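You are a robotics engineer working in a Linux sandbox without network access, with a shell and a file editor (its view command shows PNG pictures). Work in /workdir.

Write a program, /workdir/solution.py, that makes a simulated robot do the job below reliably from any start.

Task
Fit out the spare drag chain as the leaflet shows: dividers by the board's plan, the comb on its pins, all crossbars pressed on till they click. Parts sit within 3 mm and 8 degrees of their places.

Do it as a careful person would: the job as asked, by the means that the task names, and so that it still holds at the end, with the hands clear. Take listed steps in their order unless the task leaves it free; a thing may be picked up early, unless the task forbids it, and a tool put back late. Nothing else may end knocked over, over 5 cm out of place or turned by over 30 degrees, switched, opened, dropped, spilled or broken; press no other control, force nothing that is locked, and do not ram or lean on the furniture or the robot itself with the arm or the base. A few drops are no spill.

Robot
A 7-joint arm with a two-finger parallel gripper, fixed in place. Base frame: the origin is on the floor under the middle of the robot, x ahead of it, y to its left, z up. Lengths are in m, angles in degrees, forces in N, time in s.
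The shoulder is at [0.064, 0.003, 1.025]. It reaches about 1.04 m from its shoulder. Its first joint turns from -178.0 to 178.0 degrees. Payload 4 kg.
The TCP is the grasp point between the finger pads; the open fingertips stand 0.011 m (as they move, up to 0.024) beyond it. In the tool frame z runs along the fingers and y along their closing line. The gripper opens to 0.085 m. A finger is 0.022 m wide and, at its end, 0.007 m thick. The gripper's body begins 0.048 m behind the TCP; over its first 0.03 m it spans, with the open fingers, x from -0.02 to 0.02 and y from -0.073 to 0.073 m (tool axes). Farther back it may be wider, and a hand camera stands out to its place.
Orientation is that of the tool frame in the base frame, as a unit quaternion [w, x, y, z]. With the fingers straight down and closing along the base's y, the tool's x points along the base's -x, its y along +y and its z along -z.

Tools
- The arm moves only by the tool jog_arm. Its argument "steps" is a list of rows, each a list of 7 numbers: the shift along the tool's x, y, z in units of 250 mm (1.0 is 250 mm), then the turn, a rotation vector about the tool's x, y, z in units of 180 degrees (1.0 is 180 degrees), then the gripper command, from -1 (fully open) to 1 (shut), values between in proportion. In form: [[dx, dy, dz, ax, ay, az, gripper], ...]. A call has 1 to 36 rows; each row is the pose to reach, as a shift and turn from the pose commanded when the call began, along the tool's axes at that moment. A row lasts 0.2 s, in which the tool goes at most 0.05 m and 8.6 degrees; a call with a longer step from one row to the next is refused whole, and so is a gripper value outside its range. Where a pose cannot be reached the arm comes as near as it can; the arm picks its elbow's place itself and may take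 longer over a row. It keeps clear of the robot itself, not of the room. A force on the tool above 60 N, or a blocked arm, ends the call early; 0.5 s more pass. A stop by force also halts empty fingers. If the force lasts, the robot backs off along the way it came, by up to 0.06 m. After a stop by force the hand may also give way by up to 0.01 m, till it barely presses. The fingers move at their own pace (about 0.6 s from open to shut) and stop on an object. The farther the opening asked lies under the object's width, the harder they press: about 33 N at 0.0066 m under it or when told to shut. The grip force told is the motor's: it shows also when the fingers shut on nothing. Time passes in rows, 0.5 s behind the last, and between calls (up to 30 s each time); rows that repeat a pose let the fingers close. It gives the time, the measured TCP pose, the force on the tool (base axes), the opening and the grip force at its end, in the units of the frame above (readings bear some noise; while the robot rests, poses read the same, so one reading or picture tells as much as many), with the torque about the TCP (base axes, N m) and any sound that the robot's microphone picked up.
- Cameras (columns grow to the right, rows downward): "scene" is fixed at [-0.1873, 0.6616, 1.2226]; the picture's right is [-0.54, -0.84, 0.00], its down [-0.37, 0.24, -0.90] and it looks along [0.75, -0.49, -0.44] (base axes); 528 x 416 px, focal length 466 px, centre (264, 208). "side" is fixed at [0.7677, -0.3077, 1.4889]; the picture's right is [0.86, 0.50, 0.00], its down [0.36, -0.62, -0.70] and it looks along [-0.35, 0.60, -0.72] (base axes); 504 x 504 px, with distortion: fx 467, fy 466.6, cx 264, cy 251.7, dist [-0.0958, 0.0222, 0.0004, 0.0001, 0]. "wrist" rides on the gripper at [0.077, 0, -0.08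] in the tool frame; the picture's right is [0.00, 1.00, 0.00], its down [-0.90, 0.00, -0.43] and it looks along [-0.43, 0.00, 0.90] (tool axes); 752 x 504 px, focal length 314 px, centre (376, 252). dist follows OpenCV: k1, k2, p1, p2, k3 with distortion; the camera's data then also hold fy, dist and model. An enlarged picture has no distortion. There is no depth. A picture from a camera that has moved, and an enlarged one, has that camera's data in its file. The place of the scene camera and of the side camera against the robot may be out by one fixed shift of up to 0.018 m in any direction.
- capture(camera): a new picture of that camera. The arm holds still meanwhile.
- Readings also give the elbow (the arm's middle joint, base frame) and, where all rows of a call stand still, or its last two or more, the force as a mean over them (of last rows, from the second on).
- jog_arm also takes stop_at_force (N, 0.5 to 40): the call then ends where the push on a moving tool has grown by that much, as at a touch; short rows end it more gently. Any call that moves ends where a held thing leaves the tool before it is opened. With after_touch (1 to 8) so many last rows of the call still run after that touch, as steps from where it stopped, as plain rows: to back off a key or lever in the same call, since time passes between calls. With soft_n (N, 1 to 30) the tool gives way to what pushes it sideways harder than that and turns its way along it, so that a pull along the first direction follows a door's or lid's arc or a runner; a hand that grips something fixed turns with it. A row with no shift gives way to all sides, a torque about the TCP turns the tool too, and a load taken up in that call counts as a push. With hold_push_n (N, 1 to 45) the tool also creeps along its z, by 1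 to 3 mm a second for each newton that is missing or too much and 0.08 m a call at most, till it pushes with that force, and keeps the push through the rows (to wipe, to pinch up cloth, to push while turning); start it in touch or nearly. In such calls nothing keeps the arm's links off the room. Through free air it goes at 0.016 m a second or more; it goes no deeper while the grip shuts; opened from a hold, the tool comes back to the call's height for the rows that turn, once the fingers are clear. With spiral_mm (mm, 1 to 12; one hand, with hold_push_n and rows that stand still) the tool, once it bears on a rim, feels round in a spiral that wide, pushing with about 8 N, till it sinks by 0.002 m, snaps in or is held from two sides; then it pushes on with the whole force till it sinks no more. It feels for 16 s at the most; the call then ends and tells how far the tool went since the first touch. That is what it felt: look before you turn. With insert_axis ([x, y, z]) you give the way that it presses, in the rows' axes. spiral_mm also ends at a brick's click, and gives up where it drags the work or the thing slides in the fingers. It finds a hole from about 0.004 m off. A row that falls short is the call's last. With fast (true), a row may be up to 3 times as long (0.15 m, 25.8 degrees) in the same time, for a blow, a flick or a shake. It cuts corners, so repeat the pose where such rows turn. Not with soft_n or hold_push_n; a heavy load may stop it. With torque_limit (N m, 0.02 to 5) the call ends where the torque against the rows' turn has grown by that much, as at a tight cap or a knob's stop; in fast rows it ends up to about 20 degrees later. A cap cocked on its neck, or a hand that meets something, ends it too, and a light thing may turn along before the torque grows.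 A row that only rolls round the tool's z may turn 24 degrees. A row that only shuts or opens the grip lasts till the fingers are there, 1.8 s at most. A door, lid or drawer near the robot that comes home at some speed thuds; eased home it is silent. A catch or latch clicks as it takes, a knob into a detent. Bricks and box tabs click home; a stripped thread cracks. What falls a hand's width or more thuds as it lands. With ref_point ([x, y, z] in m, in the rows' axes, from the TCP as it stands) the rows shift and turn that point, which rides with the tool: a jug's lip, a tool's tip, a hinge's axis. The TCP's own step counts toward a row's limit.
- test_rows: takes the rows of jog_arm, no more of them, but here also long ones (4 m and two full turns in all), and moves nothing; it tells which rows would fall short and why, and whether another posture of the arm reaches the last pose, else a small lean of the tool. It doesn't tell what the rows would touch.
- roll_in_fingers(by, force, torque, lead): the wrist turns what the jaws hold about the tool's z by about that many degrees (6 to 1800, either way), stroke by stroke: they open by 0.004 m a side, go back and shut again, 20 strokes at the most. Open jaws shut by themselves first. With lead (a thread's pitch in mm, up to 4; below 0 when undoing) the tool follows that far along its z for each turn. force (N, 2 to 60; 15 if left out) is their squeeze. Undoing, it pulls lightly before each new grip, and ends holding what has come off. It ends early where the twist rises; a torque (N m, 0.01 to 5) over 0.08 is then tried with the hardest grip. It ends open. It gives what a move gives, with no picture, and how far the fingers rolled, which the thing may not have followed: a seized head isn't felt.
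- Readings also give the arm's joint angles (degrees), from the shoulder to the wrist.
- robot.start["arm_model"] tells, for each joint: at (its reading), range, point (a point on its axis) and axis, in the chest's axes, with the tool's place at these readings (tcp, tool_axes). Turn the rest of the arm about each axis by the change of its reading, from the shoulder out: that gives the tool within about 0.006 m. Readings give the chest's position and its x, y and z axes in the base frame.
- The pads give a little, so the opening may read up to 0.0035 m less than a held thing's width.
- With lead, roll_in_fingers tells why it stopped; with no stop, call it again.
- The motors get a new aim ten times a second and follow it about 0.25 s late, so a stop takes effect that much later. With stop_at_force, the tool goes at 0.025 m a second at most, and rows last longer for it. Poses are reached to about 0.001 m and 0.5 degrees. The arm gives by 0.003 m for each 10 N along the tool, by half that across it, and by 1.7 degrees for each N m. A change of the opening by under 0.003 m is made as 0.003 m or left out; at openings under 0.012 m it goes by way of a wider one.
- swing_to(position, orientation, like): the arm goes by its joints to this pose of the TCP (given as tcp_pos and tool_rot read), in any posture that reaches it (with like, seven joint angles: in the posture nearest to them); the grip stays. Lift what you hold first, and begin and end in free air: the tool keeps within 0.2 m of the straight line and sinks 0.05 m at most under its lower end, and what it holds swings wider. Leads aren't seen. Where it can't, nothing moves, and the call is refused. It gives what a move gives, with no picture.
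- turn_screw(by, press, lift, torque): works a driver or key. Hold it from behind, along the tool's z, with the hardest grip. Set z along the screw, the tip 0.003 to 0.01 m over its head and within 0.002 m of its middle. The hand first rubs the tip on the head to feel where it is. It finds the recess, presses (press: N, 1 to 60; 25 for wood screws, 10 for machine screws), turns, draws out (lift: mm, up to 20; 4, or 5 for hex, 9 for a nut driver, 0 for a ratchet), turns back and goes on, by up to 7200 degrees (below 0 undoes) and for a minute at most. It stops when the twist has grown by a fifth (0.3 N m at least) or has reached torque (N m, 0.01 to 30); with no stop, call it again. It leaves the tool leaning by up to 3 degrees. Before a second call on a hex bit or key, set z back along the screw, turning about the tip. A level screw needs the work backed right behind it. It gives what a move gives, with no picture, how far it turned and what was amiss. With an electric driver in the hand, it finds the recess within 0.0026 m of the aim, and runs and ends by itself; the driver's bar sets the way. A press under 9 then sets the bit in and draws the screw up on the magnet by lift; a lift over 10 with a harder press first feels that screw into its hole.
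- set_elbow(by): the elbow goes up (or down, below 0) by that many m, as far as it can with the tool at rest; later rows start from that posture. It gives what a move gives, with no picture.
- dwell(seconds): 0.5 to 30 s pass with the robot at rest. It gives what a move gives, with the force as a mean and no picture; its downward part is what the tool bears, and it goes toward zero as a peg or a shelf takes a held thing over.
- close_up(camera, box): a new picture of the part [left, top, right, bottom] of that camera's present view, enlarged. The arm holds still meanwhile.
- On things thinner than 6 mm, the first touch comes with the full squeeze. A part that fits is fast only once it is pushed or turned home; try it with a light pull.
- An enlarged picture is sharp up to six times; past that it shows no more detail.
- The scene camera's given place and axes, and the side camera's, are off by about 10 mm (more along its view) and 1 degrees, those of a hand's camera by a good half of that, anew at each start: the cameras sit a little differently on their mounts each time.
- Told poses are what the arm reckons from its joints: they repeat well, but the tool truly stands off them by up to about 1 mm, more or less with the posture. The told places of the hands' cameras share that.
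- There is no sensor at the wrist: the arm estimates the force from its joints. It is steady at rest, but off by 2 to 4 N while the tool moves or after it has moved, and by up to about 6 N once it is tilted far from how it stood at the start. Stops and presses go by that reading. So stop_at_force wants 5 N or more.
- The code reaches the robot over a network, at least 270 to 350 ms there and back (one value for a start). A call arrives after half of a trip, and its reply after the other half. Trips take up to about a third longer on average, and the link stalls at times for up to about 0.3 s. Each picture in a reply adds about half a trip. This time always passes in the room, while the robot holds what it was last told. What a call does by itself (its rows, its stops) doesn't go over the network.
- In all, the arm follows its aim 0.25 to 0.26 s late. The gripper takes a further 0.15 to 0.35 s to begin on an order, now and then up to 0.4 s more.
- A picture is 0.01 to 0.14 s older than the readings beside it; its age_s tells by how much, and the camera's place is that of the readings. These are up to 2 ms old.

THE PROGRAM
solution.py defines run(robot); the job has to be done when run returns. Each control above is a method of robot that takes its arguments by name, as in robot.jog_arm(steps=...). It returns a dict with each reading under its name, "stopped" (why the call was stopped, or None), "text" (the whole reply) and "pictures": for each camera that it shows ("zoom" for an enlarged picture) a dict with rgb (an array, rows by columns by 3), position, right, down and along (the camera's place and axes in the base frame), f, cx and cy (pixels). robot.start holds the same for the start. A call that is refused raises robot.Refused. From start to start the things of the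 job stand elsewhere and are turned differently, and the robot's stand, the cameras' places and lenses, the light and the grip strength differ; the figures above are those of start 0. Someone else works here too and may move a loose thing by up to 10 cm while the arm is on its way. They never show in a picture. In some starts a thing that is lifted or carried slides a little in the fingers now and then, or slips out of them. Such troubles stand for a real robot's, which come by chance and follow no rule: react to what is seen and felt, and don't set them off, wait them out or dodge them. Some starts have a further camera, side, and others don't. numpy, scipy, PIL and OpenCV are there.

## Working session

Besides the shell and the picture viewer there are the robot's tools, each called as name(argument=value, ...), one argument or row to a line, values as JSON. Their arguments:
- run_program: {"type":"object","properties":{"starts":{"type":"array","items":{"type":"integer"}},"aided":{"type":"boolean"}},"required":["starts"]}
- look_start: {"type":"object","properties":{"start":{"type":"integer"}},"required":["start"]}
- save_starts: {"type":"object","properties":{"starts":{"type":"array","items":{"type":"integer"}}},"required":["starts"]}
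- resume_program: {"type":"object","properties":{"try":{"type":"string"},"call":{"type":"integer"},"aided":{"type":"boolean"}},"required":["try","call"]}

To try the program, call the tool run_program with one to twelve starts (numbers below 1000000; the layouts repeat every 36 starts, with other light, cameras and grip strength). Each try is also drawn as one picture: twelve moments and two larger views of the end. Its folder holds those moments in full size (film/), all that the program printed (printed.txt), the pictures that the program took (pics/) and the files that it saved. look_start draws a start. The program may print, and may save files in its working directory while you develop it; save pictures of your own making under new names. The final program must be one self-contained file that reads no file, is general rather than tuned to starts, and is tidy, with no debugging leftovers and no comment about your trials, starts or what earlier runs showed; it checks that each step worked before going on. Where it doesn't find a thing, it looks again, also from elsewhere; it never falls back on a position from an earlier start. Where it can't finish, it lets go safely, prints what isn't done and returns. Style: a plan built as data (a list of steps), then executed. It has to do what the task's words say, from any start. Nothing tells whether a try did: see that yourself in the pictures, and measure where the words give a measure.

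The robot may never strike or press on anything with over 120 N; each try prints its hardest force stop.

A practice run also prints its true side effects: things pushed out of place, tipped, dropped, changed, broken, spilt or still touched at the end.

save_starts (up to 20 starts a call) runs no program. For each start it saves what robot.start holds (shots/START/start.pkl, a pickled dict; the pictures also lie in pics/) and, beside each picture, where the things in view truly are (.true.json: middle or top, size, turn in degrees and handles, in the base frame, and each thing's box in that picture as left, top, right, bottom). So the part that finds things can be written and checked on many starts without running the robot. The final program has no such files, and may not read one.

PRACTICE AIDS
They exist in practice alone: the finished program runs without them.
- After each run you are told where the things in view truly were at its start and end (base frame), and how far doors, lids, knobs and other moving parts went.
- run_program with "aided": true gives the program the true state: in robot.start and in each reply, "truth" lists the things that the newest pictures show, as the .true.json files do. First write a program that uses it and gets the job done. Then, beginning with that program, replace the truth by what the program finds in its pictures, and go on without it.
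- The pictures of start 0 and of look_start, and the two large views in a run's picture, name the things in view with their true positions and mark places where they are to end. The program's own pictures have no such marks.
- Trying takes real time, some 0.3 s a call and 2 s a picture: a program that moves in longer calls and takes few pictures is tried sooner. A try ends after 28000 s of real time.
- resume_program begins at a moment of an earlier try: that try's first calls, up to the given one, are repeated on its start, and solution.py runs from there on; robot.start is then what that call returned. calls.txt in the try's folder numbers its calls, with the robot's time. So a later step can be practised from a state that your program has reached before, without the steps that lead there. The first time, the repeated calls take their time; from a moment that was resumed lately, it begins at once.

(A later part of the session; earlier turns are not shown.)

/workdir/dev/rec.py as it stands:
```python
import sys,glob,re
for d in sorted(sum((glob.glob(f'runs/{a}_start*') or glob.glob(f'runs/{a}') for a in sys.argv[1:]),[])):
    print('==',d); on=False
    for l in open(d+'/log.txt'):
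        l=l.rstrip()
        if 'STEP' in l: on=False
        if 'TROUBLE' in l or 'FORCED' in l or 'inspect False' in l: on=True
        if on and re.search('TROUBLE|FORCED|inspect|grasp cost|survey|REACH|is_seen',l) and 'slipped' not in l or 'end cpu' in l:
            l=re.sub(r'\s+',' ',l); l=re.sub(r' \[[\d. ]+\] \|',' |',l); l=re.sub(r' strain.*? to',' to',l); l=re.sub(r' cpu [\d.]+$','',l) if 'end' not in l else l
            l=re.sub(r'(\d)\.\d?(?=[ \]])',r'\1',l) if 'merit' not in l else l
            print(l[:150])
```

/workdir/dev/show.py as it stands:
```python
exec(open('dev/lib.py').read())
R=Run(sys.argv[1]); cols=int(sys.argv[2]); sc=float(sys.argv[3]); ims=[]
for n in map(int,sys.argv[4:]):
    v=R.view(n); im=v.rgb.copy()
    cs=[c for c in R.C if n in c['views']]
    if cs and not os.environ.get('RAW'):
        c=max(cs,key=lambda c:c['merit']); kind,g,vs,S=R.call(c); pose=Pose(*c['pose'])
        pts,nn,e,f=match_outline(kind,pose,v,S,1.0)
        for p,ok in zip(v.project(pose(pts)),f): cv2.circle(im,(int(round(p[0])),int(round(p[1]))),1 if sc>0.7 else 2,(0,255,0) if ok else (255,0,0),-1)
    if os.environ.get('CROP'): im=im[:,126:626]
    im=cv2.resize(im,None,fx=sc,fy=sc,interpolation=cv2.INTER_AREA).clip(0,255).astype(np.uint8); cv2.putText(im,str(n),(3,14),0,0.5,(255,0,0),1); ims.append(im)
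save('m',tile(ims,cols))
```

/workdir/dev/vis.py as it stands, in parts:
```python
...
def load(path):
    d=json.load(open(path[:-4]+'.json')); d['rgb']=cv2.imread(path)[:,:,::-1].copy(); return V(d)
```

run_program(
  starts=[0,3,7,9],
  aided=true,
)

```text
start 0: the program ran to its end; ended at 799 s after 395 calls; force stops 0; side effects: none; picture: runs/023_start0/film.png
truly, at the start (base frame, m): yellow divider middle [0.407, 0.555, 0.764], turned -45.0 degrees; yellow divider middle [0.371, 0.59, 0.764], turned -45.0 degrees; yellow divider middle [0.346, 0.495, 0.764], turned -45.0 degrees; yellow divider middle [0.311, 0.53, 0.764], turned -45.0 degrees; yellow divider middle [0.286, 0.435, 0.764], turned -45.0 degrees; yellow divider middle [0.251, 0.47, 0.764], turned -45.0 degrees; strain relief comb middle [0.32, 0.261, 0.753], turned -169.0 degrees; blue crossbar middle [0.689, 0.244, 0.754], turned -45.0 degrees; blue crossbar middle [0.718, 0.216, 0.754], turned -45.0 degrees; blue crossbar middle [0.773, 0.108, 0.745], turned -77.0 degrees; blue crossbar middle [0.584, 0.198, 0.754], turned -135.0 degrees; blue crossbar middle [0.663, 0.14, 0.754], turned -2.0 degrees; blue crossbar middle [0.646, 0.016, 0.751], turned -115.0 degrees; chain kit board middle [0.495, 0.339, 0.748], turned -45.0 degrees
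truly, at the end (base frame, m): yellow divider middle [0.593, 0.282, 0.778], turned -45.0 degrees; yellow divider middle [0.439, 0.437, 0.778], turned -45.0 degrees; yellow divider middle [0.531, 0.345, 0.778], turned -45.0 degrees; yellow divider middle [0.515, 0.391, 0.778], turned -45.0 degrees; yellow divider middle [0.609, 0.298, 0.778], turned 135.0 degrees; yellow divider middle [0.454, 0.452, 0.778], turned 135.0 degrees; strain relief comb middle [0.32, 0.261, 0.753], turned -169.0 degrees; blue crossbar middle [0.689, 0.244, 0.754], turned -45.0 degrees; blue crossbar middle [0.718, 0.216, 0.754], turned -45.0 degrees; blue crossbar middle [0.773, 0.108, 0.745], turned -77.0 degrees; blue crossbar middle [0.584, 0.198, 0.754], turned -135.0 degrees; blue crossbar middle [0.663, 0.14, 0.754], turned -2.0 degrees; blue crossbar middle [0.646, 0.016, 0.751], turned -115.0 degrees; spare drag chain middle [0.523, 0.368, 0.775], turned -45.0 degrees; chain kit board middle [0.495, 0.339, 0.748], turned -45.0 degrees; green hose plug middle [0.856, 0.142, 0.747], turned -45.0 degrees
Trying again: a divider slipped out of the fingers.
Trying again: a divider slipped out of the fingers.
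Trying again: a divider slipped out of the fingers.
Trying again: a divider slipped out of the fingers.
The drag chain is fitted out.

start 3: the program ran to its end; ended at 730 s after 376 calls; force stops 0; side effects: none; picture: runs/023_start3/film.png
truly, at the start (base frame, m): yellow divider middle [0.407, 0.626, 0.764], turned -45.0 degrees; yellow divider middle [0.371, 0.661, 0.764], turned -45.0 degrees; yellow divider middle [0.346, 0.566, 0.764], turned -45.0 degrees; yellow divider middle [0.311, 0.601, 0.764], turned -45.0 degrees; yellow divider middle [0.286, 0.506, 0.764], turned -45.0 degrees; yellow divider middle [0.251, 0.541, 0.764], turned -45.0 degrees; strain relief comb middle [0.254, 0.402, 0.753], turned 54.0 degrees; blue crossbar middle [0.689, 0.315, 0.754], turned -45.0 degrees; blue crossbar middle [0.718, 0.286, 0.754], turned -45.0 degrees; blue crossbar middle [0.776, 0.214, 0.751], turned 52.0 degrees; blue crossbar middle [0.56, 0.253, 0.754], turned -169.0 degrees; blue crossbar middle [0.567, 0.132, 0.754], turned -51.0 degrees; blue crossbar middle [0.655, 0.184, 0.754], turned -98.0 degrees
truly, at the end (base frame, m): yellow divider middle [0.252, 0.541, 0.758], turned 45.0 degrees; yellow divider middle [0.439, 0.508, 0.778], turned -45.0 degrees; yellow divider middle [0.347, 0.566, 0.764], turned -45.0 degrees; yellow divider middle [0.312, 0.601, 0.758], turned 45.0 degrees; yellow divider middle [0.224, 0.51, 0.751], turned 57.0 degrees; yellow divider middle [0.454, 0.523, 0.778], turned -45.0 degrees; strain relief comb middle [0.254, 0.402, 0.753], turned 54.0 degrees; blue crossbar middle [0.689, 0.315, 0.754], turned -45.0 degrees; blue crossbar middle [0.718, 0.286, 0.754], turned -45.0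 degrees; blue crossbar middle [0.776, 0.214, 0.751], turned 51.0 degrees; blue crossbar middle [0.56, 0.253, 0.754], turned -169.0 degrees; blue crossbar middle [0.567, 0.132, 0.754], turned -51.0 degrees; blue crossbar middle [0.655, 0.184, 0.754], turned -98.0 degrees; spare drag chain middle [0.523, 0.438, 0.775], turned -45.0 degrees; chain kit board middle [0.495, 0.41, 0.748], turned -45.0 degrees; green bead box middle [0.272, 0.873, 0.751], turned -45.0 degrees
Trying again: a divider slipped out of the fingers.
Trying again: a divider slipped out of the fingers.
Trying again: the divider is no longer where it was.
Trying again: a divider slipped out of the fingers.
Trying again: a divider slipped out of the fingers.
Stopped: a divider slipped out of the fingers. Not done: divider in link 3, far slot; divider in link 4, near slot; divider in link 6, near slot; divider in link 6, far slot

start 7: the program ran to its end; ended at 963 s after 504 calls; force stops 0; side effects: none; picture: runs/023_start7/film.png
truly, at the start (base frame, m): yellow divider middle [0.336, 0.484, 0.764], turned -45.0 degrees; yellow divider middle [0.301, 0.52, 0.764], turned -45.0 degrees; yellow divider middle [0.276, 0.424, 0.764], turned -45.0 degrees; yellow divider middle [0.24, 0.46, 0.764], turned -45.0 degrees; yellow divider middle [0.216, 0.364, 0.764], turned -45.0 degrees; yellow divider middle [0.18, 0.4, 0.764], turned -45.0 degrees; strain relief comb middle [0.247, 0.303, 0.762], turned 128.0 degrees; blue crossbar middle [0.619, 0.173, 0.754], turned -45.0 degrees; blue crossbar middle [0.702, 0.206, 0.754], turned -101.0 degrees; blue crossbar middle [0.789, 0.133, 0.745], turned -34.0 degrees; blue crossbar middle [0.527, 0.081, 0.754], turned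 -45.0 degrees; blue crossbar middle [0.555, 0.053, 0.754], turned -45.0 degrees; blue crossbar middle [0.679, 0.043, 0.745], turned -42.0 degrees; green hose plug middle [0.786, 0.071, 0.747], turned -45.0 degrees; green hose plug middle [0.818, 0.039, 0.747], turned -45.0 degrees; red hose plug middle [0.849, 0.008, 0.747], turned -45.0 degrees
truly, at the end (base frame, m): yellow divider middle [0.402, 0.386, 0.784], turned -45.0 degrees; yellow divider middle [0.367, 0.366, 0.778], turned -45.0 degrees; yellow divider middle [0.276, 0.424, 0.764], turned 135.0 degrees; yellow divider middle [0.443, 0.33, 0.771], turned -45.0 degrees; yellow divider middle [0.383, 0.382, 0.778], turned -45.0 degrees; yellow divider middle [0.336, 0.484, 0.764], turned -45.0 degrees; strain relief comb middle [0.247, 0.303, 0.762], turned 128.0 degrees; blue crossbar middle [0.619, 0.173, 0.754], turned -45.0 degrees; blue crossbar middle [0.703, 0.207, 0.754], turned -103.0 degrees; blue crossbar middle [0.789, 0.133, 0.745], turned -34.0 degrees; blue crossbar middle [0.527, 0.081, 0.754], turned -45.0 degrees; blue crossbar middle [0.555, 0.053, 0.754], turned -45.0 degrees; blue crossbar middle [0.679, 0.043, 0.745], turned -42.0 degrees; chain kit board middle [0.424, 0.269, 0.748], turned -45.0 degrees; spare drag chain middle [0.453, 0.297, 0.775], turned -45.0 degrees; chain leaflet middle [0.593, 0.473, 0.873], turned -45.0 degrees
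Trying again: a divider slipped out of the fingers.
Trying again: the divider cannot be gripped where it lies.
Trying again: the divider cannot be gripped where it lies.
Trying again: a divider slipped out of the fingers.
Trying again: the fingers did not get hold of the divider.
Trying again: a divider slipped out of the fingers.
Trying again: a divider slipped out of the fingers.
Trying again: the divider does not go into its place.
Trying again: the divider does not go into its place.
Trying again: the divider does not go into its place.
Stopped: the divider does not go into its place. Not done: divider in link 3, far slot; divider in link 4, near slot; divider in link 6, near slot; divider in link 6, far slot

start 9: the program ran to its end; ended at 1277 s after 645 calls; force stops 1, the hardest at 60 N; side effects: none; picture: runs/023_start9/film.png
truly, at the start (base frame, m): yellow divider middle [0.23, 0.661, 0.764], turned -45.0 degrees; yellow divider middle [0.194, 0.696, 0.764], turned -45.0 degrees; yellow divider middle [0.17, 0.601, 0.764], turned -45.0 degrees; yellow divider middle [0.134, 0.636, 0.764], turned -45.0 degrees; yellow divider middle [0.11, 0.541, 0.764], turned -45.0 degrees; yellow divider middle [0.074, 0.576, 0.764], turned -45.0 degrees; strain relief comb middle [0.175, 0.351, 0.758], turned -173.0 degrees; blue crossbar middle [0.513, 0.35, 0.754], turned -45.0 degrees; blue crossbar middle [0.615, 0.403, 0.745], turned -134.0 degrees; blue crossbar middle [0.598, 0.283, 0.754], turned -171.0 degrees; blue crossbar middle [0.389, 0.277, 0.754], turned 59.0 degrees; blue crossbar middle [0.449, 0.23, 0.754], turned -45.0 degrees; blue crossbar middle [0.496, 0.216, 0.754], turned -45.0 degrees; spare drag chain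 middle [0.346, 0.474, 0.775], turned -45.0 degrees; chain kit board middle [0.318, 0.445, 0.748], turned -45.0 degrees; green hose plug middle [0.68, 0.248, 0.747], turned -45.0 degrees
truly, at the end (base frame, m): yellow divider middle [0.416, 0.389, 0.778], turned 135.0 degrees; yellow divider middle [0.432, 0.404, 0.778], turned 135.0 degrees; yellow divider middle [0.262, 0.543, 0.778], turned -45.0 degrees; yellow divider middle [0.354, 0.451, 0.778], turned 135.0 degrees; yellow divider middle [0.277, 0.558, 0.778], turned -45.0 degrees; yellow divider middle [0.339, 0.497, 0.778], turned -45.0 degrees; strain relief comb middle [0.175, 0.35, 0.758], turned -173.0 degrees; blue crossbar middle [0.513, 0.35, 0.754], turned -45.0 degrees; blue crossbar middle [0.615, 0.403, 0.745], turned -134.0 degrees; blue crossbar middle [0.599, 0.282, 0.754], turned -172.0 degrees; blue crossbar middle [0.389, 0.277, 0.754], turned 59.0 degrees; blue crossbar middle [0.449, 0.23, 0.754], turned -45.0 degrees; blue crossbar middle [0.496, 0.216, 0.754], turned -45.0 degrees; spare drag chain middle [0.347, 0.474, 0.775], turned -45.0 degrees; chain kit board middle [0.318, 0.445, 0.748], turned -45.0 degrees; chain leaflet middle [0.457, 0.756, 0.873], turned -50.0 degrees
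Trying again: a divider slipped out of the fingers.
Trying again: a divider slipped out of the fingers.
Trying again: the fingers did not get hold of the divider.
Trying again: the fingers did not get hold of the divider.
Trying again: a divider slipped out of the fingers.
Trying again: the divider is no longer where it was.
Trying again: a divider slipped out of the fingers.
Trying again: the fingers did not get hold of the divider.
Trying again: the fingers did not get hold of the divider.
Trying again: the fingers did not get hold of the divider.
The drag chain is fitted out.
```

```bash
cd /workdir && python3 dev/rec.py 023_start0 023_start3
```

```text
== runs/023_start0
[36 101s] FORCED DROP row 6 of 9 [-109 28 98] yaw 179 pitch -0 roll 179.9
[46 120s] inspect True divider [-109 28 31 ] yaw -0 pitch -0 roll -0 |true-est [ 0 1 -1] yaw 0 tilt 0
[62 155s] FORCED DROP row 8 of 11 [-109 50 97] yaw 89 pitch 0 roll -179.8
[72 174s] inspect True divider [-78 55 22] yaw 75 pitch -0 roll 90 |true-est [-0 0 -0] yaw -105 tilt 90
[72 174s] grasp cost 59 w 31.0/40 pad 11 lean 25/25 head -16/-17 to [-265 90 9] yaw 90 pitch 0 roll 90.0
[91 212s] inspect True divider [-265 -80 16] yaw -0 pitch -0 roll -0 |true-est [ 0 0 -0] yaw 0 tilt 0
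[91 212s] grasp cost 2 w 24.0/40 pad 84 lean 0/0 head -23/-4 to [-109 51 29] yaw -0 pitch 0 roll 0.0
[103 233s] FORCED DROP row 1 of 12 [-202 -27 135] yaw 89 pitch -0 roll -180.0
[113 252s] inspect True divider [-274 -71 9] yaw 29 pitch -9 roll 70 |true-est [ 0 0 -0] yaw 29 tilt 108
[113 252s] grasp cost 23 w 24.0/33 pad 66 lean 17/5 head 7/73 to [-215 -80 9] yaw 90 pitch 0 roll 90.0
[133 292s] inspect True divider [-214 -80 9] yaw 89 pitch -0 roll 90 |true-est [-1 0 0] yaw 90 tilt 90
[133 292s] grasp cost 14 w 24.0/40 pad 54 lean 55/35 head -110/-17 to [-215 -80 15] yaw -180 pitch 0 roll -180.0
[153 338s] inspect True divider [-215 -81 16] yaw 180 pitch 0 roll -180 |true-est [-0 1 -0] yaw -180 tilt 0
[153 338s] grasp cost 2 w 24.0/40 pad 84 lean 0/0 head -18/-4 to [-109 51 29] yaw -180 pitch 0 roll -180.0
[187 393s] is_seen_in divider [-0.5 -1.1 0.8] [-1.6 1. -0.4] merit 0.97 |true-est [ 0.7 1.2 -0.8] yaw -180 tilt 0
[231 479s] FORCED DROP row 7 of 12 [-22 51 97 ] yaw -179 pitch 0 roll 179.9
[249 513s] inspect True divider [-21 59 33] yaw 0 pitch 4 roll 139 |true-est [-0 1 -1] yaw 0 tilt 45
[249 513s] grasp cost 24 w 24.0/40 pad 63 lean 15/35 head 5/-112 to [-265 -80 9] yaw -90 pitch -0 roll 90.0
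[268 554s] inspect True divider [-265 4 16] yaw 0 pitch -0 roll -0 |true-est [ 0 0 -0] yaw 0 tilt 0
[268 554s] grasp cost 0 w 4.0/20 pad 462 lean 0/0 head 70/94 to [-21 51 29] yaw -0 pitch 0 roll 0.0
[289 594s] is_seen_in divider [-0.3 -0.1 0.7] [-0.1 -0.3 -0.2] merit 0.92 |true-est [-0.5 0.2 -0.7] yaw 0 tilt 0
[395 798s] end cpu 53
== runs/023_start3
[37 96s] FORCED DROP row 3 of 9 [-102 29 121] yaw 179 pitch 20 roll 179.7
[47 115s] inspect True divider [-177 51 16] yaw 0 pitch 0 roll 0 |true-est [ 0 0 -0] yaw 0 tilt 0
[47 115s] grasp cost 0 w 4.0/20 pad 462 lean 0/0 head 76/82 to [-109 29 29] yaw 0 pitch 0 roll 0.0
[69 154s] is_seen_in divider [0.3 0. 0.3] [ 0.1 -0. -0.4] merit 0.94 |true-est [-0.2 0.7 -0.3] yaw 0 tilt 0
[85 187s] FORCED DROP row 1 of 11 [-162 -14 135] yaw 89 pitch 0 roll -179.7
[95 206s] inspect True divider [-203 -94 8] yaw 51 pitch 11 roll 102 |true-est [-0 0 -1] yaw 51 tilt 99
[95 206s] grasp cost 18 w 24.0/33 pad 39 lean 39/40 head 26/-20 to [-265 90 15] yaw 0 pitch 0 roll 180.0
[97 217s] TROUBLE the divider is no longer where it was
[103 230s] inspect True divider [-265 -80 15] yaw -0 pitch -0 roll -0 |true-est [-0 0 -0] yaw 0 tilt 0
[103 230s] grasp cost 2 w 24.0/40 pad 84 lean 0/0 head -26/-8 to [-109 51 29] yaw 0 pitch 0 roll 0.0
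[125 271s] is_seen_in divider [ 0.4 -0.5 0.6] [-0.8 0.6 -0.1] merit 0.94 |true-est [-0.2 0.5 -0.7] yaw 0 tilt 0
[141 303s] FORCED DROP row 8 of 12 [-17 50 99] yaw 179 pitch 14 roll 179.7
[151 322s] inspect True divider [-13 41 24] yaw 90 pitch -0 roll 90 |true-est [ 0 0 -1] yaw 90 tilt 90
[151 322s] grasp cost 22 w 24.0/29 pad 104 lean 0/0 head 91/64 to [-265 -80 9] yaw 90 pitch 0 roll 90.0
[172 363s] inspect True divider [-265 4 15] yaw -0 pitch -0 roll -0 |true-est [-0 0 -0] yaw 0 tilt 0
[172 363s] grasp cost 0 w 4.0/20 pad 462 lean 0/0 head 67/90 to [-21 51 29] yaw 0 pitch 0 roll 0.0
[184 384s] FORCED DROP row 1 of 13 [-183 20 136] yaw 179 pitch -0 roll -179.8
[194 404s] inspect True divider [-261 19 8] yaw 176 pitch -1 roll 109 |true-est [ 0 0 -1] yaw -3 tilt 108
[194 404s] grasp cost 25 w 24.0/40 pad 46 lean 5/15 head -25/68 to [-265 5 9] yaw -90 pitch -0 roll 90.0
[215 444s] inspect True divider [-268 5 10] yaw 89 pitch -0 roll 90 |true-est [ 0 1 -0] yaw 90 tilt 90
[215 444s] grasp cost 20 w 24.0/40 pad 100 lean 0/0 head 67/68 to [-265 5 9] yaw 90 pitch 0 roll 90.0
[234 478s] inspect True divider [-265 5 9] yaw 89 pitch -0 roll 90 |true-est [0 0 0] yaw 90 tilt 90
[234 478s] grasp cost 20 w 24.0/40 pad 100 lean 0/0 head 67/68 to [-265 5 9] yaw 90 pitch 0 roll 90.0
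[255 515s] inspect True divider [-264 4 10] yaw 89 pitch -0 roll 90 |true-est [-0 -0 -0] yaw 89 tilt 90
[255 515s] grasp cost 20 w 24.0/40 pad 100 lean 0/0 head 67/68 to [-265 5 9] yaw 90 pitch 0 roll 90.0
[274 549s] inspect True divider [-265 5 9] yaw 89 pitch -0 roll 90 |true-est [-0 0 -0] yaw 90 tilt 90
[274 549s] grasp cost 20 w 24.0/40 pad 100 lean 0/0 head 67/68 to [-265 5 9] yaw 90 pitch 0 roll 90.0
[295 587s] inspect True divider [-265 5 10] yaw 90 pitch -0 roll 90 |true-est [-0 -0 -0] yaw 90 tilt 90
[295 587s] grasp cost 20 w 24.0/40 pad 100 lean 0/0 head 68/68 to [-265 5 9] yaw 90 pitch 0 roll 90.0
[316 624s] inspect True divider [-265 6 10] yaw 89 pitch -0 roll 90 |true-est [ 0 0 -0] yaw 90 tilt 90
[316 624s] grasp cost 20 w 24.0/40 pad 100 lean 0/0 head 67/68 to [-265 5 9] yaw 90 pitch 0 roll 90.0
[337 662s] inspect True divider [-266 6 10] yaw 89 pitch -0 roll 90 |true-est [ 0 0 -0] yaw 90 tilt 90
[337 662s] grasp cost 20 w 24.0/40 pad 100 lean 0/0 head 67/68 to [-265 5 9] yaw 90 pitch 0 roll 90.0
[358 698s] inspect True divider [-265 5 9] yaw 89 pitch -0 roll 90 |true-est [-0 0 -0] yaw 90 tilt 90
[358 698s] grasp cost 20 w 24.0/40 pad 100 lean 0/0 head 67/68 to [-265 5 9] yaw 90 pitch 0 roll 90.0
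[376 730s] end cpu 56
```

```bash
cd /workdir && python3 dev/rec.py 023_start7 023_start9; grep -n "60 N\|force on the tool rose\|above" runs/023_start9/log.txt | cut -c1-260; grep "   pick div" runs/023_start{3,9}/log.txt | awk '$0 ~ /merit 0.[0-6]/' | cut -c1-170
```

```text
== runs/023_start7
[93 210s] FORCED DROP row 5 of 12 [-21 52 136] yaw -180 pitch -0 roll 179.9
[99 222s] inspect False divider [-21 52 12 ] yaw 0 pitch 0 roll 0 |true-est [-75 14 22] yaw -0 tilt 0
[109 244s] survey divider [-215 5 15] yaw 0 pitch 0 roll 0 |true-est [ 0 0 -1] yaw -0 tilt 0
[109 244s] survey divider [-265 5 15] yaw 0 pitch 0 roll 0 |true-est [ 0 0 -1] yaw -0 tilt 0
[109 244s] survey divider [-265 -80 15] yaw 0 pitch 0 roll 0 |true-est [-0 0 -1] yaw -0 tilt 0
[109 244s] survey divider [-96 66 42] yaw 3 pitch -4 roll -2 |true-est [-0 0 -7] yaw -0 tilt 0
[117 261s] inspect True divider [-98 65 36] yaw -0 pitch 0 roll -0 |true-est [ 1 1 -2] yaw -0 tilt 0
[117 261s] TROUBLE the divider cannot be gripped where it lies
[127 293s] inspect True divider [-98 66 35] yaw -1 pitch 0 roll -0 |true-est [ 1 0 -1] yaw -0 tilt 0
[127 293s] TROUBLE the divider cannot be gripped where it lies
[133 317s] inspect True divider [-264 5 14] yaw -0 pitch 0 roll 0 |true-est [-0 0 -0] yaw -0 tilt 0
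[133 317s] grasp cost 0 w 4.0/20 pad 462 lean 0/0 head 66/95 to [-21 51 29] yaw 0 pitch 0 roll 0.0
[146 345s] FORCED DROP row 9 of 13 [-22 51 97] yaw 179 pitch -0 roll 179.7
[156 365s] inspect True divider [-23 53 23] yaw 0 pitch 2 roll 84 |true-est [ 0 1 -1] yaw 1 tilt 90
[156 365s] grasp cost 25 w 24.0/40 pad 44 lean 3/5 head 5/75 to [-215 90 9] yaw 90 pitch 0 roll 90.0
[164 384s] TROUBLE the fingers did not get hold of the divider
[170 396s] inspect True divider [-214 4 15] yaw -0 pitch -0 roll -0 |true-est [ 0 1 -0] yaw -0 tilt 0
[170 396s] grasp cost 0 w 4.0/20 pad 374 lean 0/0 head 72/95 to [-21 51 29] yaw 0 pitch 0 roll 0.0
[180 416s] FORCED DROP row 1 of 12 [-137 23 139] yaw 179 pitch 0 roll 179.7
[190 436s] inspect False divider [-39 59 54] yaw 90 pitch -0 roll 90 |true-est [ 6 -5 -32] yaw -0 tilt 90
[200 456s] survey divider [-23 53 23] yaw 0 pitch 2 roll 84 |true-est [-9 1 -1] yaw -0 tilt 90
[200 456s] survey divider [-265 -80 15] yaw 0 pitch 0 roll 0 |true-est [-0 0 -1] yaw -0 tilt 0
[200 456s] survey divider [-98 66 35] yaw -1 pitch 0 roll -0 |true-est [ 1 0 -1] yaw -0 tilt 0
[200 456s] survey divider [-263 4 15] yaw 9 pitch 4 roll -6 |true-est [-3 1 0] yaw -178 tilt 112
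[208 476s] inspect True divider [-267 5 11] yaw 1 pitch -23 roll 4 |true-est [-0 -0 3] yaw -178 tilt 112
[208 476s] grasp cost 0 w 4.0/20 pad 336 lean 14/10 head 67/95 to [-21 51 29] yaw 0 pitch 0 roll 0.0
[220 500s] FORCED DROP row 1 of 13 [-182 19 136] yaw -179 pitch 5 roll 177.4
[226 512s] inspect False divider [-185 20 12 ] yaw 1 pitch -15 roll 2 |true-est [76 8 16] yaw -0 tilt 0
[237 540s] survey divider [-23 53 23] yaw 0 pitch 2 roll 84 |true-est [-9 1 -1] yaw -0 tilt 90
[237 540s] survey divider [-265 -80 15] yaw 0 pitch 0 roll 0 |true-est [-0 0 -1] yaw -0 tilt 0
[237 540s] survey divider [-98 66 35] yaw -1 pitch 0 roll -0 |true-est [ 0 1 -1] yaw -0 tilt 0
[237 540s] survey divider [-338 1 -6] yaw 83 pitch 0 roll 87 |true-est [ 0 1 -1] yaw 82 tilt 90
[245 560s] inspect True divider [-338 1 -6] yaw 82 pitch -0 roll 90 |true-est [-0 1 -0] yaw 82 tilt 90
[245 560s] grasp cost 22 w 24.0/40 pad 63 lean 0/0 head 51/75 to [-215 90 9] yaw 90 pitch 0 roll 90.0
[264 596s] inspect True divider [-215 89 9] yaw 90 pitch -0 roll 90 |true-est [-0 1 -1] yaw 90 tilt 90
[264 596s] grasp cost 13 w 24.0/40 pad 62 lean 50/40 head -107/-21 to [-215 -80 15] yaw -180 pitch 0 roll -180.0
[293 653s] inspect True divider [-264 -80 15] yaw -0 pitch 0 roll 0 |true-est [-0 1 -1] yaw -0 tilt 0
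[293 653s] grasp cost 0 w 4.0/20 pad 374 lean 0/0 head 62/95 to [-21 51 29] yaw 0 pitch 0 roll 0.0
[349 733s] TROUBLE the divider does not go into its place
[369 768s] inspect True divider [-214 88 15] yaw -0 pitch -0 roll -0 |true-est [ 0 1 -0] yaw -0 tilt 0
[369 768s] grasp cost 0 w 4.0/20 pad 374 lean 0/0 head 74/95 to [-21 51 29] yaw 0 pitch 0 roll 0.0
[424 841s] TROUBLE the divider does not go into its place
[440 870s] inspect True divider [-215 -80 15] yaw 1 pitch -0 roll -0 |true-est [ 0 2 -0] yaw -178 tilt 0
[440 870s] grasp cost 0 w 4.0/20 pad 374 lean 0/0 head 69/95 to [-21 51 29] yaw 0 pitch 0 roll 0.0
[493 944s] TROUBLE the divider does not go into its place
[503 961s] TROUBLE the divider does not go into its place
[504 963s] end cpu 84
== runs/023_start9
[37 108s] FORCED DROP row 20 of 30 [-129 36 120] yaw 21 pitch 7 roll 177.1
[43 119s] inspect False divider [-127 36 12 ] yaw -158 pitch 2 roll 2 |true-est [-88 -32 3] yaw -0 tilt 0
[53 142s] survey divider [-215 90 15] yaw 0 pitch 0 roll 0 |true-est [-0 -0 -0] yaw -0 tilt 0
[53 142s] survey divider [-215 5 15] yaw 0 pitch 0 roll 0 |true-est [-0 -0 -0] yaw -0 tilt 0
[53 142s] survey divider [-215 -80 15] yaw 0 pitch 0 roll 0 |true-est [-0 -0 -0] yaw -0 tilt 0
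[53 142s] survey divider [-265 5 15] yaw 0 pitch 0 roll 0 |true-est [-0 -1 -0] yaw -0 tilt 0
[53 142s] survey divider [-265 -80 15] yaw 0 pitch 0 roll 0 |true-est [-0 -1 -0] yaw -0 tilt 0
[53 142s] survey divider [-201 -33 2] yaw 59 pitch 0 roll 88 |true-est [-1 -0 -0] yaw -121 tilt 90
[61 162s] inspect True divider [-201 -33 3] yaw 58 pitch -0 roll 90 |true-est [-1 -0 -0] yaw -121 tilt 90
[61 162s] grasp cost 22 w 24.0/40 pad 66 lean 5/5 head 23/-124 to [-265 90 9] yaw -90 pitch -0 roll 90.0
[82 206s] inspect True divider [-266 91 9] yaw 89 pitch -0 roll 90 |true-est [-0 -0 0] yaw 90 tilt 90
[82 206s] grasp cost 15 w 24.0/40 pad 57 lean 50/40 head 57/145 to [-265 90 15] yaw 180 pitch 0 roll 0.0
[94 231s] FORCED DROP row 2 of 26 [-250 88 110] yaw -155 pitch 34 roll 157.2
[100 243s] inspect False divider [-266 91 12 ] yaw 101 pitch 18 roll 76 |true-est [25 9 -4] yaw 80 tilt 93
[110 268s] survey divider [-215 90 15] yaw 0 pitch 0 roll 0 |true-est [-0 -0 -0] yaw -0 tilt 0
[110 268s] survey divider [-215 5 15] yaw 0 pitch 0 roll 0 |true-est [-0 -0 -0] yaw -0 tilt 0
[110 268s] survey divider [-215 -80 15] yaw 0 pitch 0 roll 0 |true-est [-0 -0 -0] yaw -0 tilt 0
[110 268s] survey divider [-265 5 15] yaw 0 pitch 0 roll 0 |true-est [-0 -1 -0] yaw -0 tilt 0
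[110 268s] survey divider [-265 -80 15] yaw 0 pitch 0 roll 0 |true-est [-0 -1 -0] yaw -0 tilt 0
[118 288s] inspect True divider [-241 101 7] yaw 80 pitch -19 roll 84 |true-est [ 0 -0 -0] yaw 80 tilt 93
[118 288s] grasp cost 56 w 31.0/40 pad 11 lean 7/25 head -40/-31 to [-215 90 9] yaw 90 pitch 0 roll 90.0
[126 303s] TROUBLE the fingers did not get hold of the divider
[132 315s] inspect True divider [-240 101 7] yaw 79 pitch -19 roll 83 |true-est [-0 -0 -0 ] yaw 81 tilt 93
[132 315s] grasp cost 69 w 24.0/29 pad 6 lean 30/30 head 45/61 to [-215 90 9] yaw 90 pitch 0 roll 90.0
[138 330s] TROUBLE the fingers did not get hold of the divider
[144 342s] inspect True divider [-265 5 16 ] yaw 0 pitch 0 roll 0 |true-est [-0 -1 -0] yaw -0 tilt 0
[144 342s] grasp cost 0 w 4.0/20 pad 462 lean 0/0 head 52/65 to [-109 29 29] yaw 0 pitch 0 roll 0.0
[156 363s] FORCED DROP row 3 of 9 [-109 29 120] yaw -179 pitch -0 roll -179.9
[170 390s] inspect True divider [-103 20 32] yaw 179 pitch -3 roll 136 |true-est [-0 -0 -1 ] yaw -0 tilt 46
[170 390s] grasp cost 24 w 24.0/40 pad 64 lean 22/25 head -25/52 to [-265 5 9] yaw -90 pitch -0 roll 90.0
[190 429s] inspect True divider [-265 5 10] yaw 90 pitch -3 roll 84 |true-est [-0 -0 -1] yaw 91 tilt 90
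[190 429s] grasp cost 13 w 24.0/40 pad 65 lean 45/40 head 52/141 to [-265 5 15] yaw 180 pitch 0 roll 0.0
[224 488s] inspect True divider [-264 6 15] yaw 0 pitch 0 roll -0 |true-est [-0 -1 1 ] yaw -179 tilt 5
[224 488s] grasp cost 0 w 4.0/20 pad 462 lean 0/0 head 53/65 to [-109 29 29] yaw 0 pitch 0 roll 0.0
[226 492s] TROUBLE the divider is no longer where it was
[232 504s] inspect True divider [-215 5 16] yaw -0 pitch -0 roll 0 |true-est [ 0 -0 -0] yaw -0 tilt 0
[232 504s] grasp cost 0 w 4.0/20 pad 462 lean 0/0 head 55/65 to [-109 29 29] yaw 0 pitch 0 roll 0.0
[243 524s] FORCED DROP row 5 of 10 [-109 29 98] yaw -179 pitch -0 roll -179.7
[253 544s] inspect True divider [-101 32 36] yaw -0 pitch -0 roll 0 |true-est [-0 -0 -1] yaw -0 tilt 0
[253 544s] grasp cost 0 w 4.0/20 pad 132 lean 0/0 head 66/65 to [-109 29 29] yaw 0 pitch 0 roll 0.0
[275 581s] is_seen_in divider [-0. 0.4 0.8] [ 0.4 0. -0.5] merit 0.96 |true-est [-0.1 -0.9 -1.1] yaw -0 tilt 0
[339 701s] TROUBLE the fingers did not get hold of the divider
[345 714s] inspect True divider [-242 103 7] yaw 80 pitch -18 roll 84 |true-est [-0 -0 0] yaw 81 tilt 93
[345 714s] grasp cost 69 w 24.0/29 pad 6 lean 30/30 head -134/49 to [-215 -80 9] yaw -90 pitch -0 roll 90.0
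[352 732s] TROUBLE the fingers did not get hold of the divider
[358 744s] inspect True divider [-264 4 15] yaw 0 pitch -0 roll -0 |true-est [ 0 -0 -0] yaw -179 tilt 0
[358 744s] grasp cost 0 w 4.0/20 pad 462 lean 0/0 head 52/78 to [21 29 29] yaw 0 pitch 0 roll 0.0
[390 798s] is_seen_in divider [-0.6 2.1 0.7] [-10.3 0.1 -0.2] merit 0.96 |true-est [-0.4 -1.2 -1. ] yaw 180 tilt 11
[398 811s] inspect True divider [21 30 30] yaw -0 pitch -0 roll -11 |true-est [-0 -0 -1] yaw 180 tilt 11
[398 811s] grasp cost 0 w 4.0/20 pad 308 lean 11/0 head 78/78 to [21 29 29] yaw 0 pitch 0 roll 0.0
[418 844s] is_seen_in divider [-0.7 0.3 0.6] [-0.3 0.3 -0.4] merit 0.96 |true-est [-0.2 -0.9 -0.8] yaw 180 tilt 0
[436 880s] TROUBLE the fingers did not get hold of the divider
[442 892s] inspect True divider [-242 103 7] yaw 80 pitch -18 roll 83 |true-est [-0 -0 -0] yaw 81 tilt 93
[442 892s] grasp cost 60 w 24.0/29 pad 11 lean 30/30 head 46/60 to [-215 90 9] yaw 90 pitch 0 roll 90.0
[463 934s] inspect True divider [-214 68 6] yaw 30 pitch 5 roll 102 |true-est [-1 -0 0] yaw 30 tilt 100
[463 934s] grasp cost 24 w 24.0/29 pad 63 lean 13/0 head -1/55 to [-215 5 9] yaw 90 pitch 0 roll 90.0
[482 969s] inspect True divider [-214 5 10] yaw 89 pitch -2 roll 85 |true-est [-0 -0 -1] yaw 90 tilt 90
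[482 969s] grasp cost 17 w 24.0/40 pad 43 lean 40/45 head 56/145 to [-265 90 15] yaw 180 pitch 0 roll 0.0
[503 1012s] inspect True divider [-265 91 15] yaw 1 pitch 0 roll -0 |true-est [-0 -1 0] yaw -178 tilt 3
[503 1012s] grasp cost 0 w 4.0/20 pad 458 lean 10/10 head 58/88 to [109 29 29] yaw 0 pitch 0 roll 0.0
[525 1049s] is_seen_in divider [-0. 0.4 1.1] [-0.3 0.4 -0.1] merit 0.95 |true-est [-0.6 -1. -1.4] yaw 180 tilt 0
[645 1276s] end cpu 82
163:[451 910s]   ! jog_arm stopped in row 4: the force on the tool passed its limit at 60 N (the readings are from after the stop); the commanded pose is now the measured one  None F [ 0.1  0.4 -2.5] w 0.0244 J [ 41.  70. -53.  63.  28.  52.  58.]
runs/023_start3/log.txt:[97 217s]     pick divider [0. 0. 0.] [0. 0. 0.] merit 0.00  |true-est [-61.9  14.9   6.7] yaw 0 tilt 0
runs/023_start9/log.txt:[226 492s]     pick divider [-0.1  0.1  0. ] [-0.3 -0.   1.1] merit 0.41  |true-est [-0.7 -1.4  0.9] yaw -179 tilt 5
runs/023_start9/log.txt:[505 1016s]     pick divider [-0.  0.  0.] [-0.1  0.   0.5] merit 0.63  |true-est [-0.5 -1.3  0.6] yaw -178 tilt 3
```

```bash
cd /workdir && awk '/^\[15[6-9] |^\[16[0-5] /' runs/023_start7/log.txt | cut -c1-230; awk '/^\[44[2-9] |^\[45[0-9] |^\[11[89] |^\[12[0-9] /' runs/023_start9/log.txt | sed 's/the commanded.*got//' | cut -c1-230; grep "^15[89] \|^16[0-4] " runs/023_start7/joints.txt;  grep "^44[6-9] \|^45[0-3] " runs/023_start9/joints.txt; CROP=1 python3 dev/show.py 023_start7 4 0.6 115 154 156 158 && cp pics/m.png pics/m1.png && CROP=1 python3 dev/show.py 023_start9 4 0.6 116 118 442 444 && python3 -c "
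import cv2,numpy as np
a=cv2.imread('pics/m1.png');b=cv2.imread('pics/m.png');cv2.imwrite('pics/m2.png',np.vstack([a,b]))"
```

```text
[156 365s] inspect True divider [-23.   53.   23.3] yaw 0.5 pitch 2.6 roll 84.4 [0.11 0.34 0.87 0.78 0.51 0.78]  |true-est [ 0.6  1.3 -1.7] yaw 1 tilt 90
[156 365s]     grasp cost 25.0 w 24.0/40 pad 44 lean 3/5 head 5/75 strain 0.0/0.0 to [-215.   90.    9.] yaw 90.0 pitch 0.0 roll 90.0 cpu 2.3
[158 374s]     pick divider [-0.4 -2.1 -0.4] [ 0.1  0.1 -0.3] merit 0.92  |true-est [1.  1.1 0.4] yaw 1 tilt 90
[164 384s] TROUBLE the fingers did not get hold of the divider
[118 288s] inspect True divider [-241.1  101.3    7.9] yaw 80.0 pitch -19.8 roll 84.6 [0.8  0.8  0.84 0.77 0.36 0.  ]  |true-est [ 0.3 -0.8 -0.4] yaw 80 tilt 93
[118 288s]     grasp cost 56.4 w 31.0/40 pad 11 lean 7/25 head -40/-31 strain 0.6/0.0 to [-215.   90.    9.] yaw 90.0 pitch 0.0 roll 90.0 cpu 1.4
[120 295s]     pick divider [ 0.1 -0.3  0.4] [ 0.   0.3 -0.2] merit 0.80  |true-est [-0.1 -0.7 -0.2] yaw 80 tilt 93
[124 301s]   ! jog_arm stopped in row 4: the force on the tool changed by as much as was asked;   None F [0.5 1.  0.8] w 0.04 J [ 74.  72. -28.  30.  35.  82. -52.]
[126 303s] TROUBLE the fingers did not get hold of the divider
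[128 307s] labels [318.9 445.3 748.9] -45.01 [-0.9  3.8 -1.4] [-0.43 -0.34  0.69] [0.97]
[442 892s] inspect True divider [-242.4  103.3    7.8] yaw 80.2 pitch -18.1 roll 83.9 [0.8  0.52 0.  ]  |true-est [-0.5 -0.7 -0.4] yaw 81 tilt 93
[442 892s]     grasp cost 60.3 w 24.0/29 pad 11 lean 30/30 head 46/60 strain 0.7/0.0 to [-215.   90.    9.] yaw 90.0 pitch 0.0 roll 90.0 cpu 1.5
[444 897s]     pick divider [-0.1 -0.8  0.1] [ 0.   0.4 -0. ] merit 0.81  |true-est [-0.7 -0.3  0.4] yaw 81 tilt 93
[449 905s]     picked w 23.7 J [ 54.  79. -50.  29.  20.  80.  50.]
[451 910s]   ! jog_arm stopped in row 4: the force on the tool passed its limit at 60 N (the readings are from after the stop); the commanded pose is now the measured one  None F [ 0.1  0.4 -2.5] w 0.0244 J [ 41.  70. -53.  63.  2
[452 913s]     push: over aim [0.4 2.2 5.3] F [2.1 1.6 3.8]
159 jog_arm [ 60  44  30  94 -23  49  24] [0.44 0.33 0.81] [0.22 0.25 1.32]
160 jog_arm [ 60  44  30  94 -24  49  24] [0.44 0.32 0.81] [0.22 0.25 1.32]
161 jog_arm [ 59  45  29  94 -24  47  24] [0.44 0.32 0.8 ] [0.22 0.26 1.32]
162 jog_arm [ 59  45  29  94 -24  48  24] [0.44 0.32 0.8 ] [0.22 0.26 1.32]
163 jog_arm [ 59  45  29  94 -24  48  24] [0.44 0.32 0.8 ] [0.22 0.26 1.32]
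164 jog_arm [ 60  42  30  93 -22  51  23] [0.44 0.33 0.83] [0.21 0.25 1.33]
446 jog_arm [ 54  80 -50  30  20  78  51] [0.23 0.69 0.78] [0.31 0.33 1.1 ]
447 jog_arm [ 54  80 -50  30  20  78  51] [0.23 0.69 0.78] [0.31 0.33 1.1 ]
448 jog_arm [ 54  80 -50  30  20  78  51] [0.23 0.69 0.78] [0.31 0.33 1.1 ]
449 jog_arm [ 54  79 -50  29  20  80  50] [0.23 0.69 0.8 ] [0.31 0.33 1.11]
450 jog_arm [ 40  69 -55  66  28  49  57] [0.24 0.65 0.81] [0.37 0.24 1.18]
451 jog_arm [ 41  70 -53  63  28  52  58] [0.26 0.65 0.79] [0.36 0.25 1.17]
452 jog_arm [ 40  71 -53  66  28  47  57] [0.24 0.65 0.78] [0.37 0.25 1.17]
453 jog_arm [ 40  71 -53  66  28  47  57] [0.24 0.65 0.79] [0.37 0.25 1.17]
```

View /workdir/pics/m2.png

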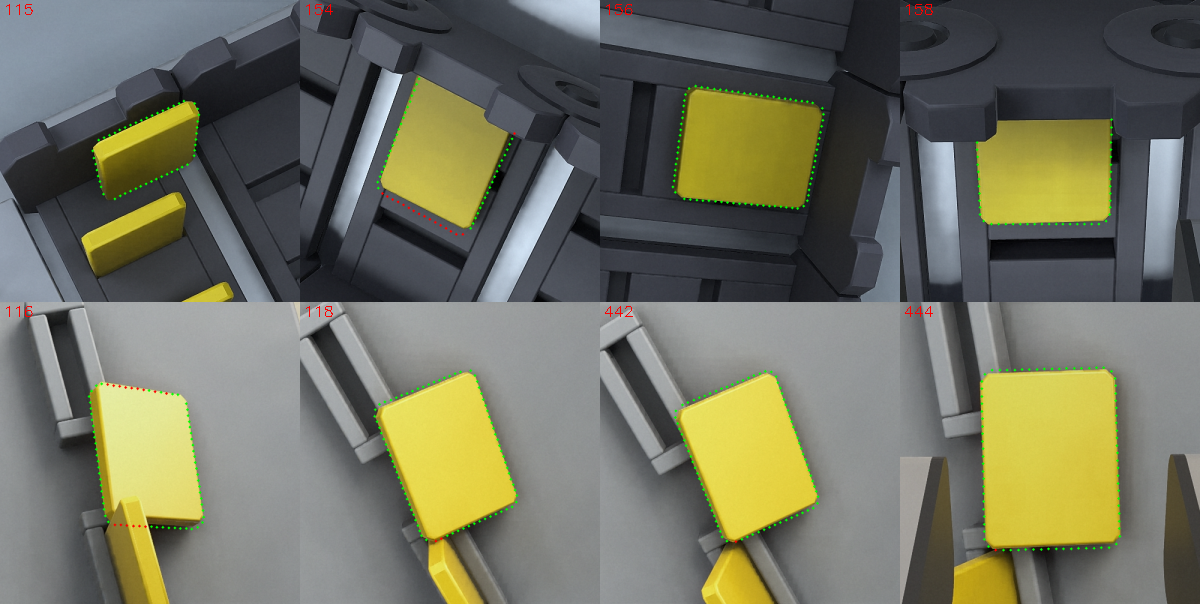

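```bash
cd /workdir && grep -n "^ *16[0-4]" runs/023_start7/calls.txt | cut -c1-250; ls runs/023_start7; python3 - <<'EOF'
import pickle,numpy as np
V,C=pickle.load(open('runs/023_start7/dev.pkl','rb'))
for v in V:
    if 154<=v['n']<=200: print(v['n'],[ (t['centre'],t['yaw'],t['tilt']) for t in v['truth'] if 'divider' in t['name'] and t['centre'][0]>0.42])
print(V[-1]['kit'])
EOF
sed -n 1,200p dev/hook.py | grep -n "printoptions"
```

```text
160:160 376.8 s jog_arm
161:161 378.4 s jog_arm
162:162 380.6 s jog_arm
163:163 382.6 s jog_arm
164:164 384.1 s jog_arm
calls.txt
dev.pkl
film
film.png
joints.txt
log.txt
pics
printed.txt
solution.py
154 [([0.446, 0.323, 0.771], -44.0, 90)]
156 [([0.446, 0.323, 0.771], -44.0, 90)]
158 [([0.446, 0.323, 0.771], -44.0, 90)]
166 [([0.439, 0.33, 0.771], -45.0, 90)]
168 [([0.439, 0.33, 0.771], -45.0, 90)]
170 [([0.439, 0.33, 0.771], -45.0, 90)]
172 [([0.439, 0.33, 0.771], -45.0, 90)]
182 [([0.439, 0.33, 0.771], -45.0, 90)]
184 [([0.439, 0.33, 0.771], -45.0, 90)]
186 [([0.439, 0.33, 0.771], -45.0, 90)]
188 [([0.439, 0.33, 0.771], -45.0, 90)]
190 [([0.439, 0.33, 0.771], -45.0, 90)]
192 [([0.439, 0.33, 0.771], -45.0, 90)]
194 [([0.439, 0.33, 0.771], -45.0, 90)]
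196 [([0.439, 0.33, 0.771], -45.0, 90)]
198 [([0.439, 0.33, 0.771], -45.0, 90)]
200 [([0.439, 0.33, 0.771], -45.0, 90)]
(array([423.48816179, 268.72366449, 749.34268985]), array([[ 0.70763236,  0.70658081,  0.        ],
       [-0.70658081,  0.70763236,  0.        ],
       [ 0.        ,  0.        ,  1.        ]]))
6:np.set_printoptions(suppress=True, linewidth=200, precision=2)
```

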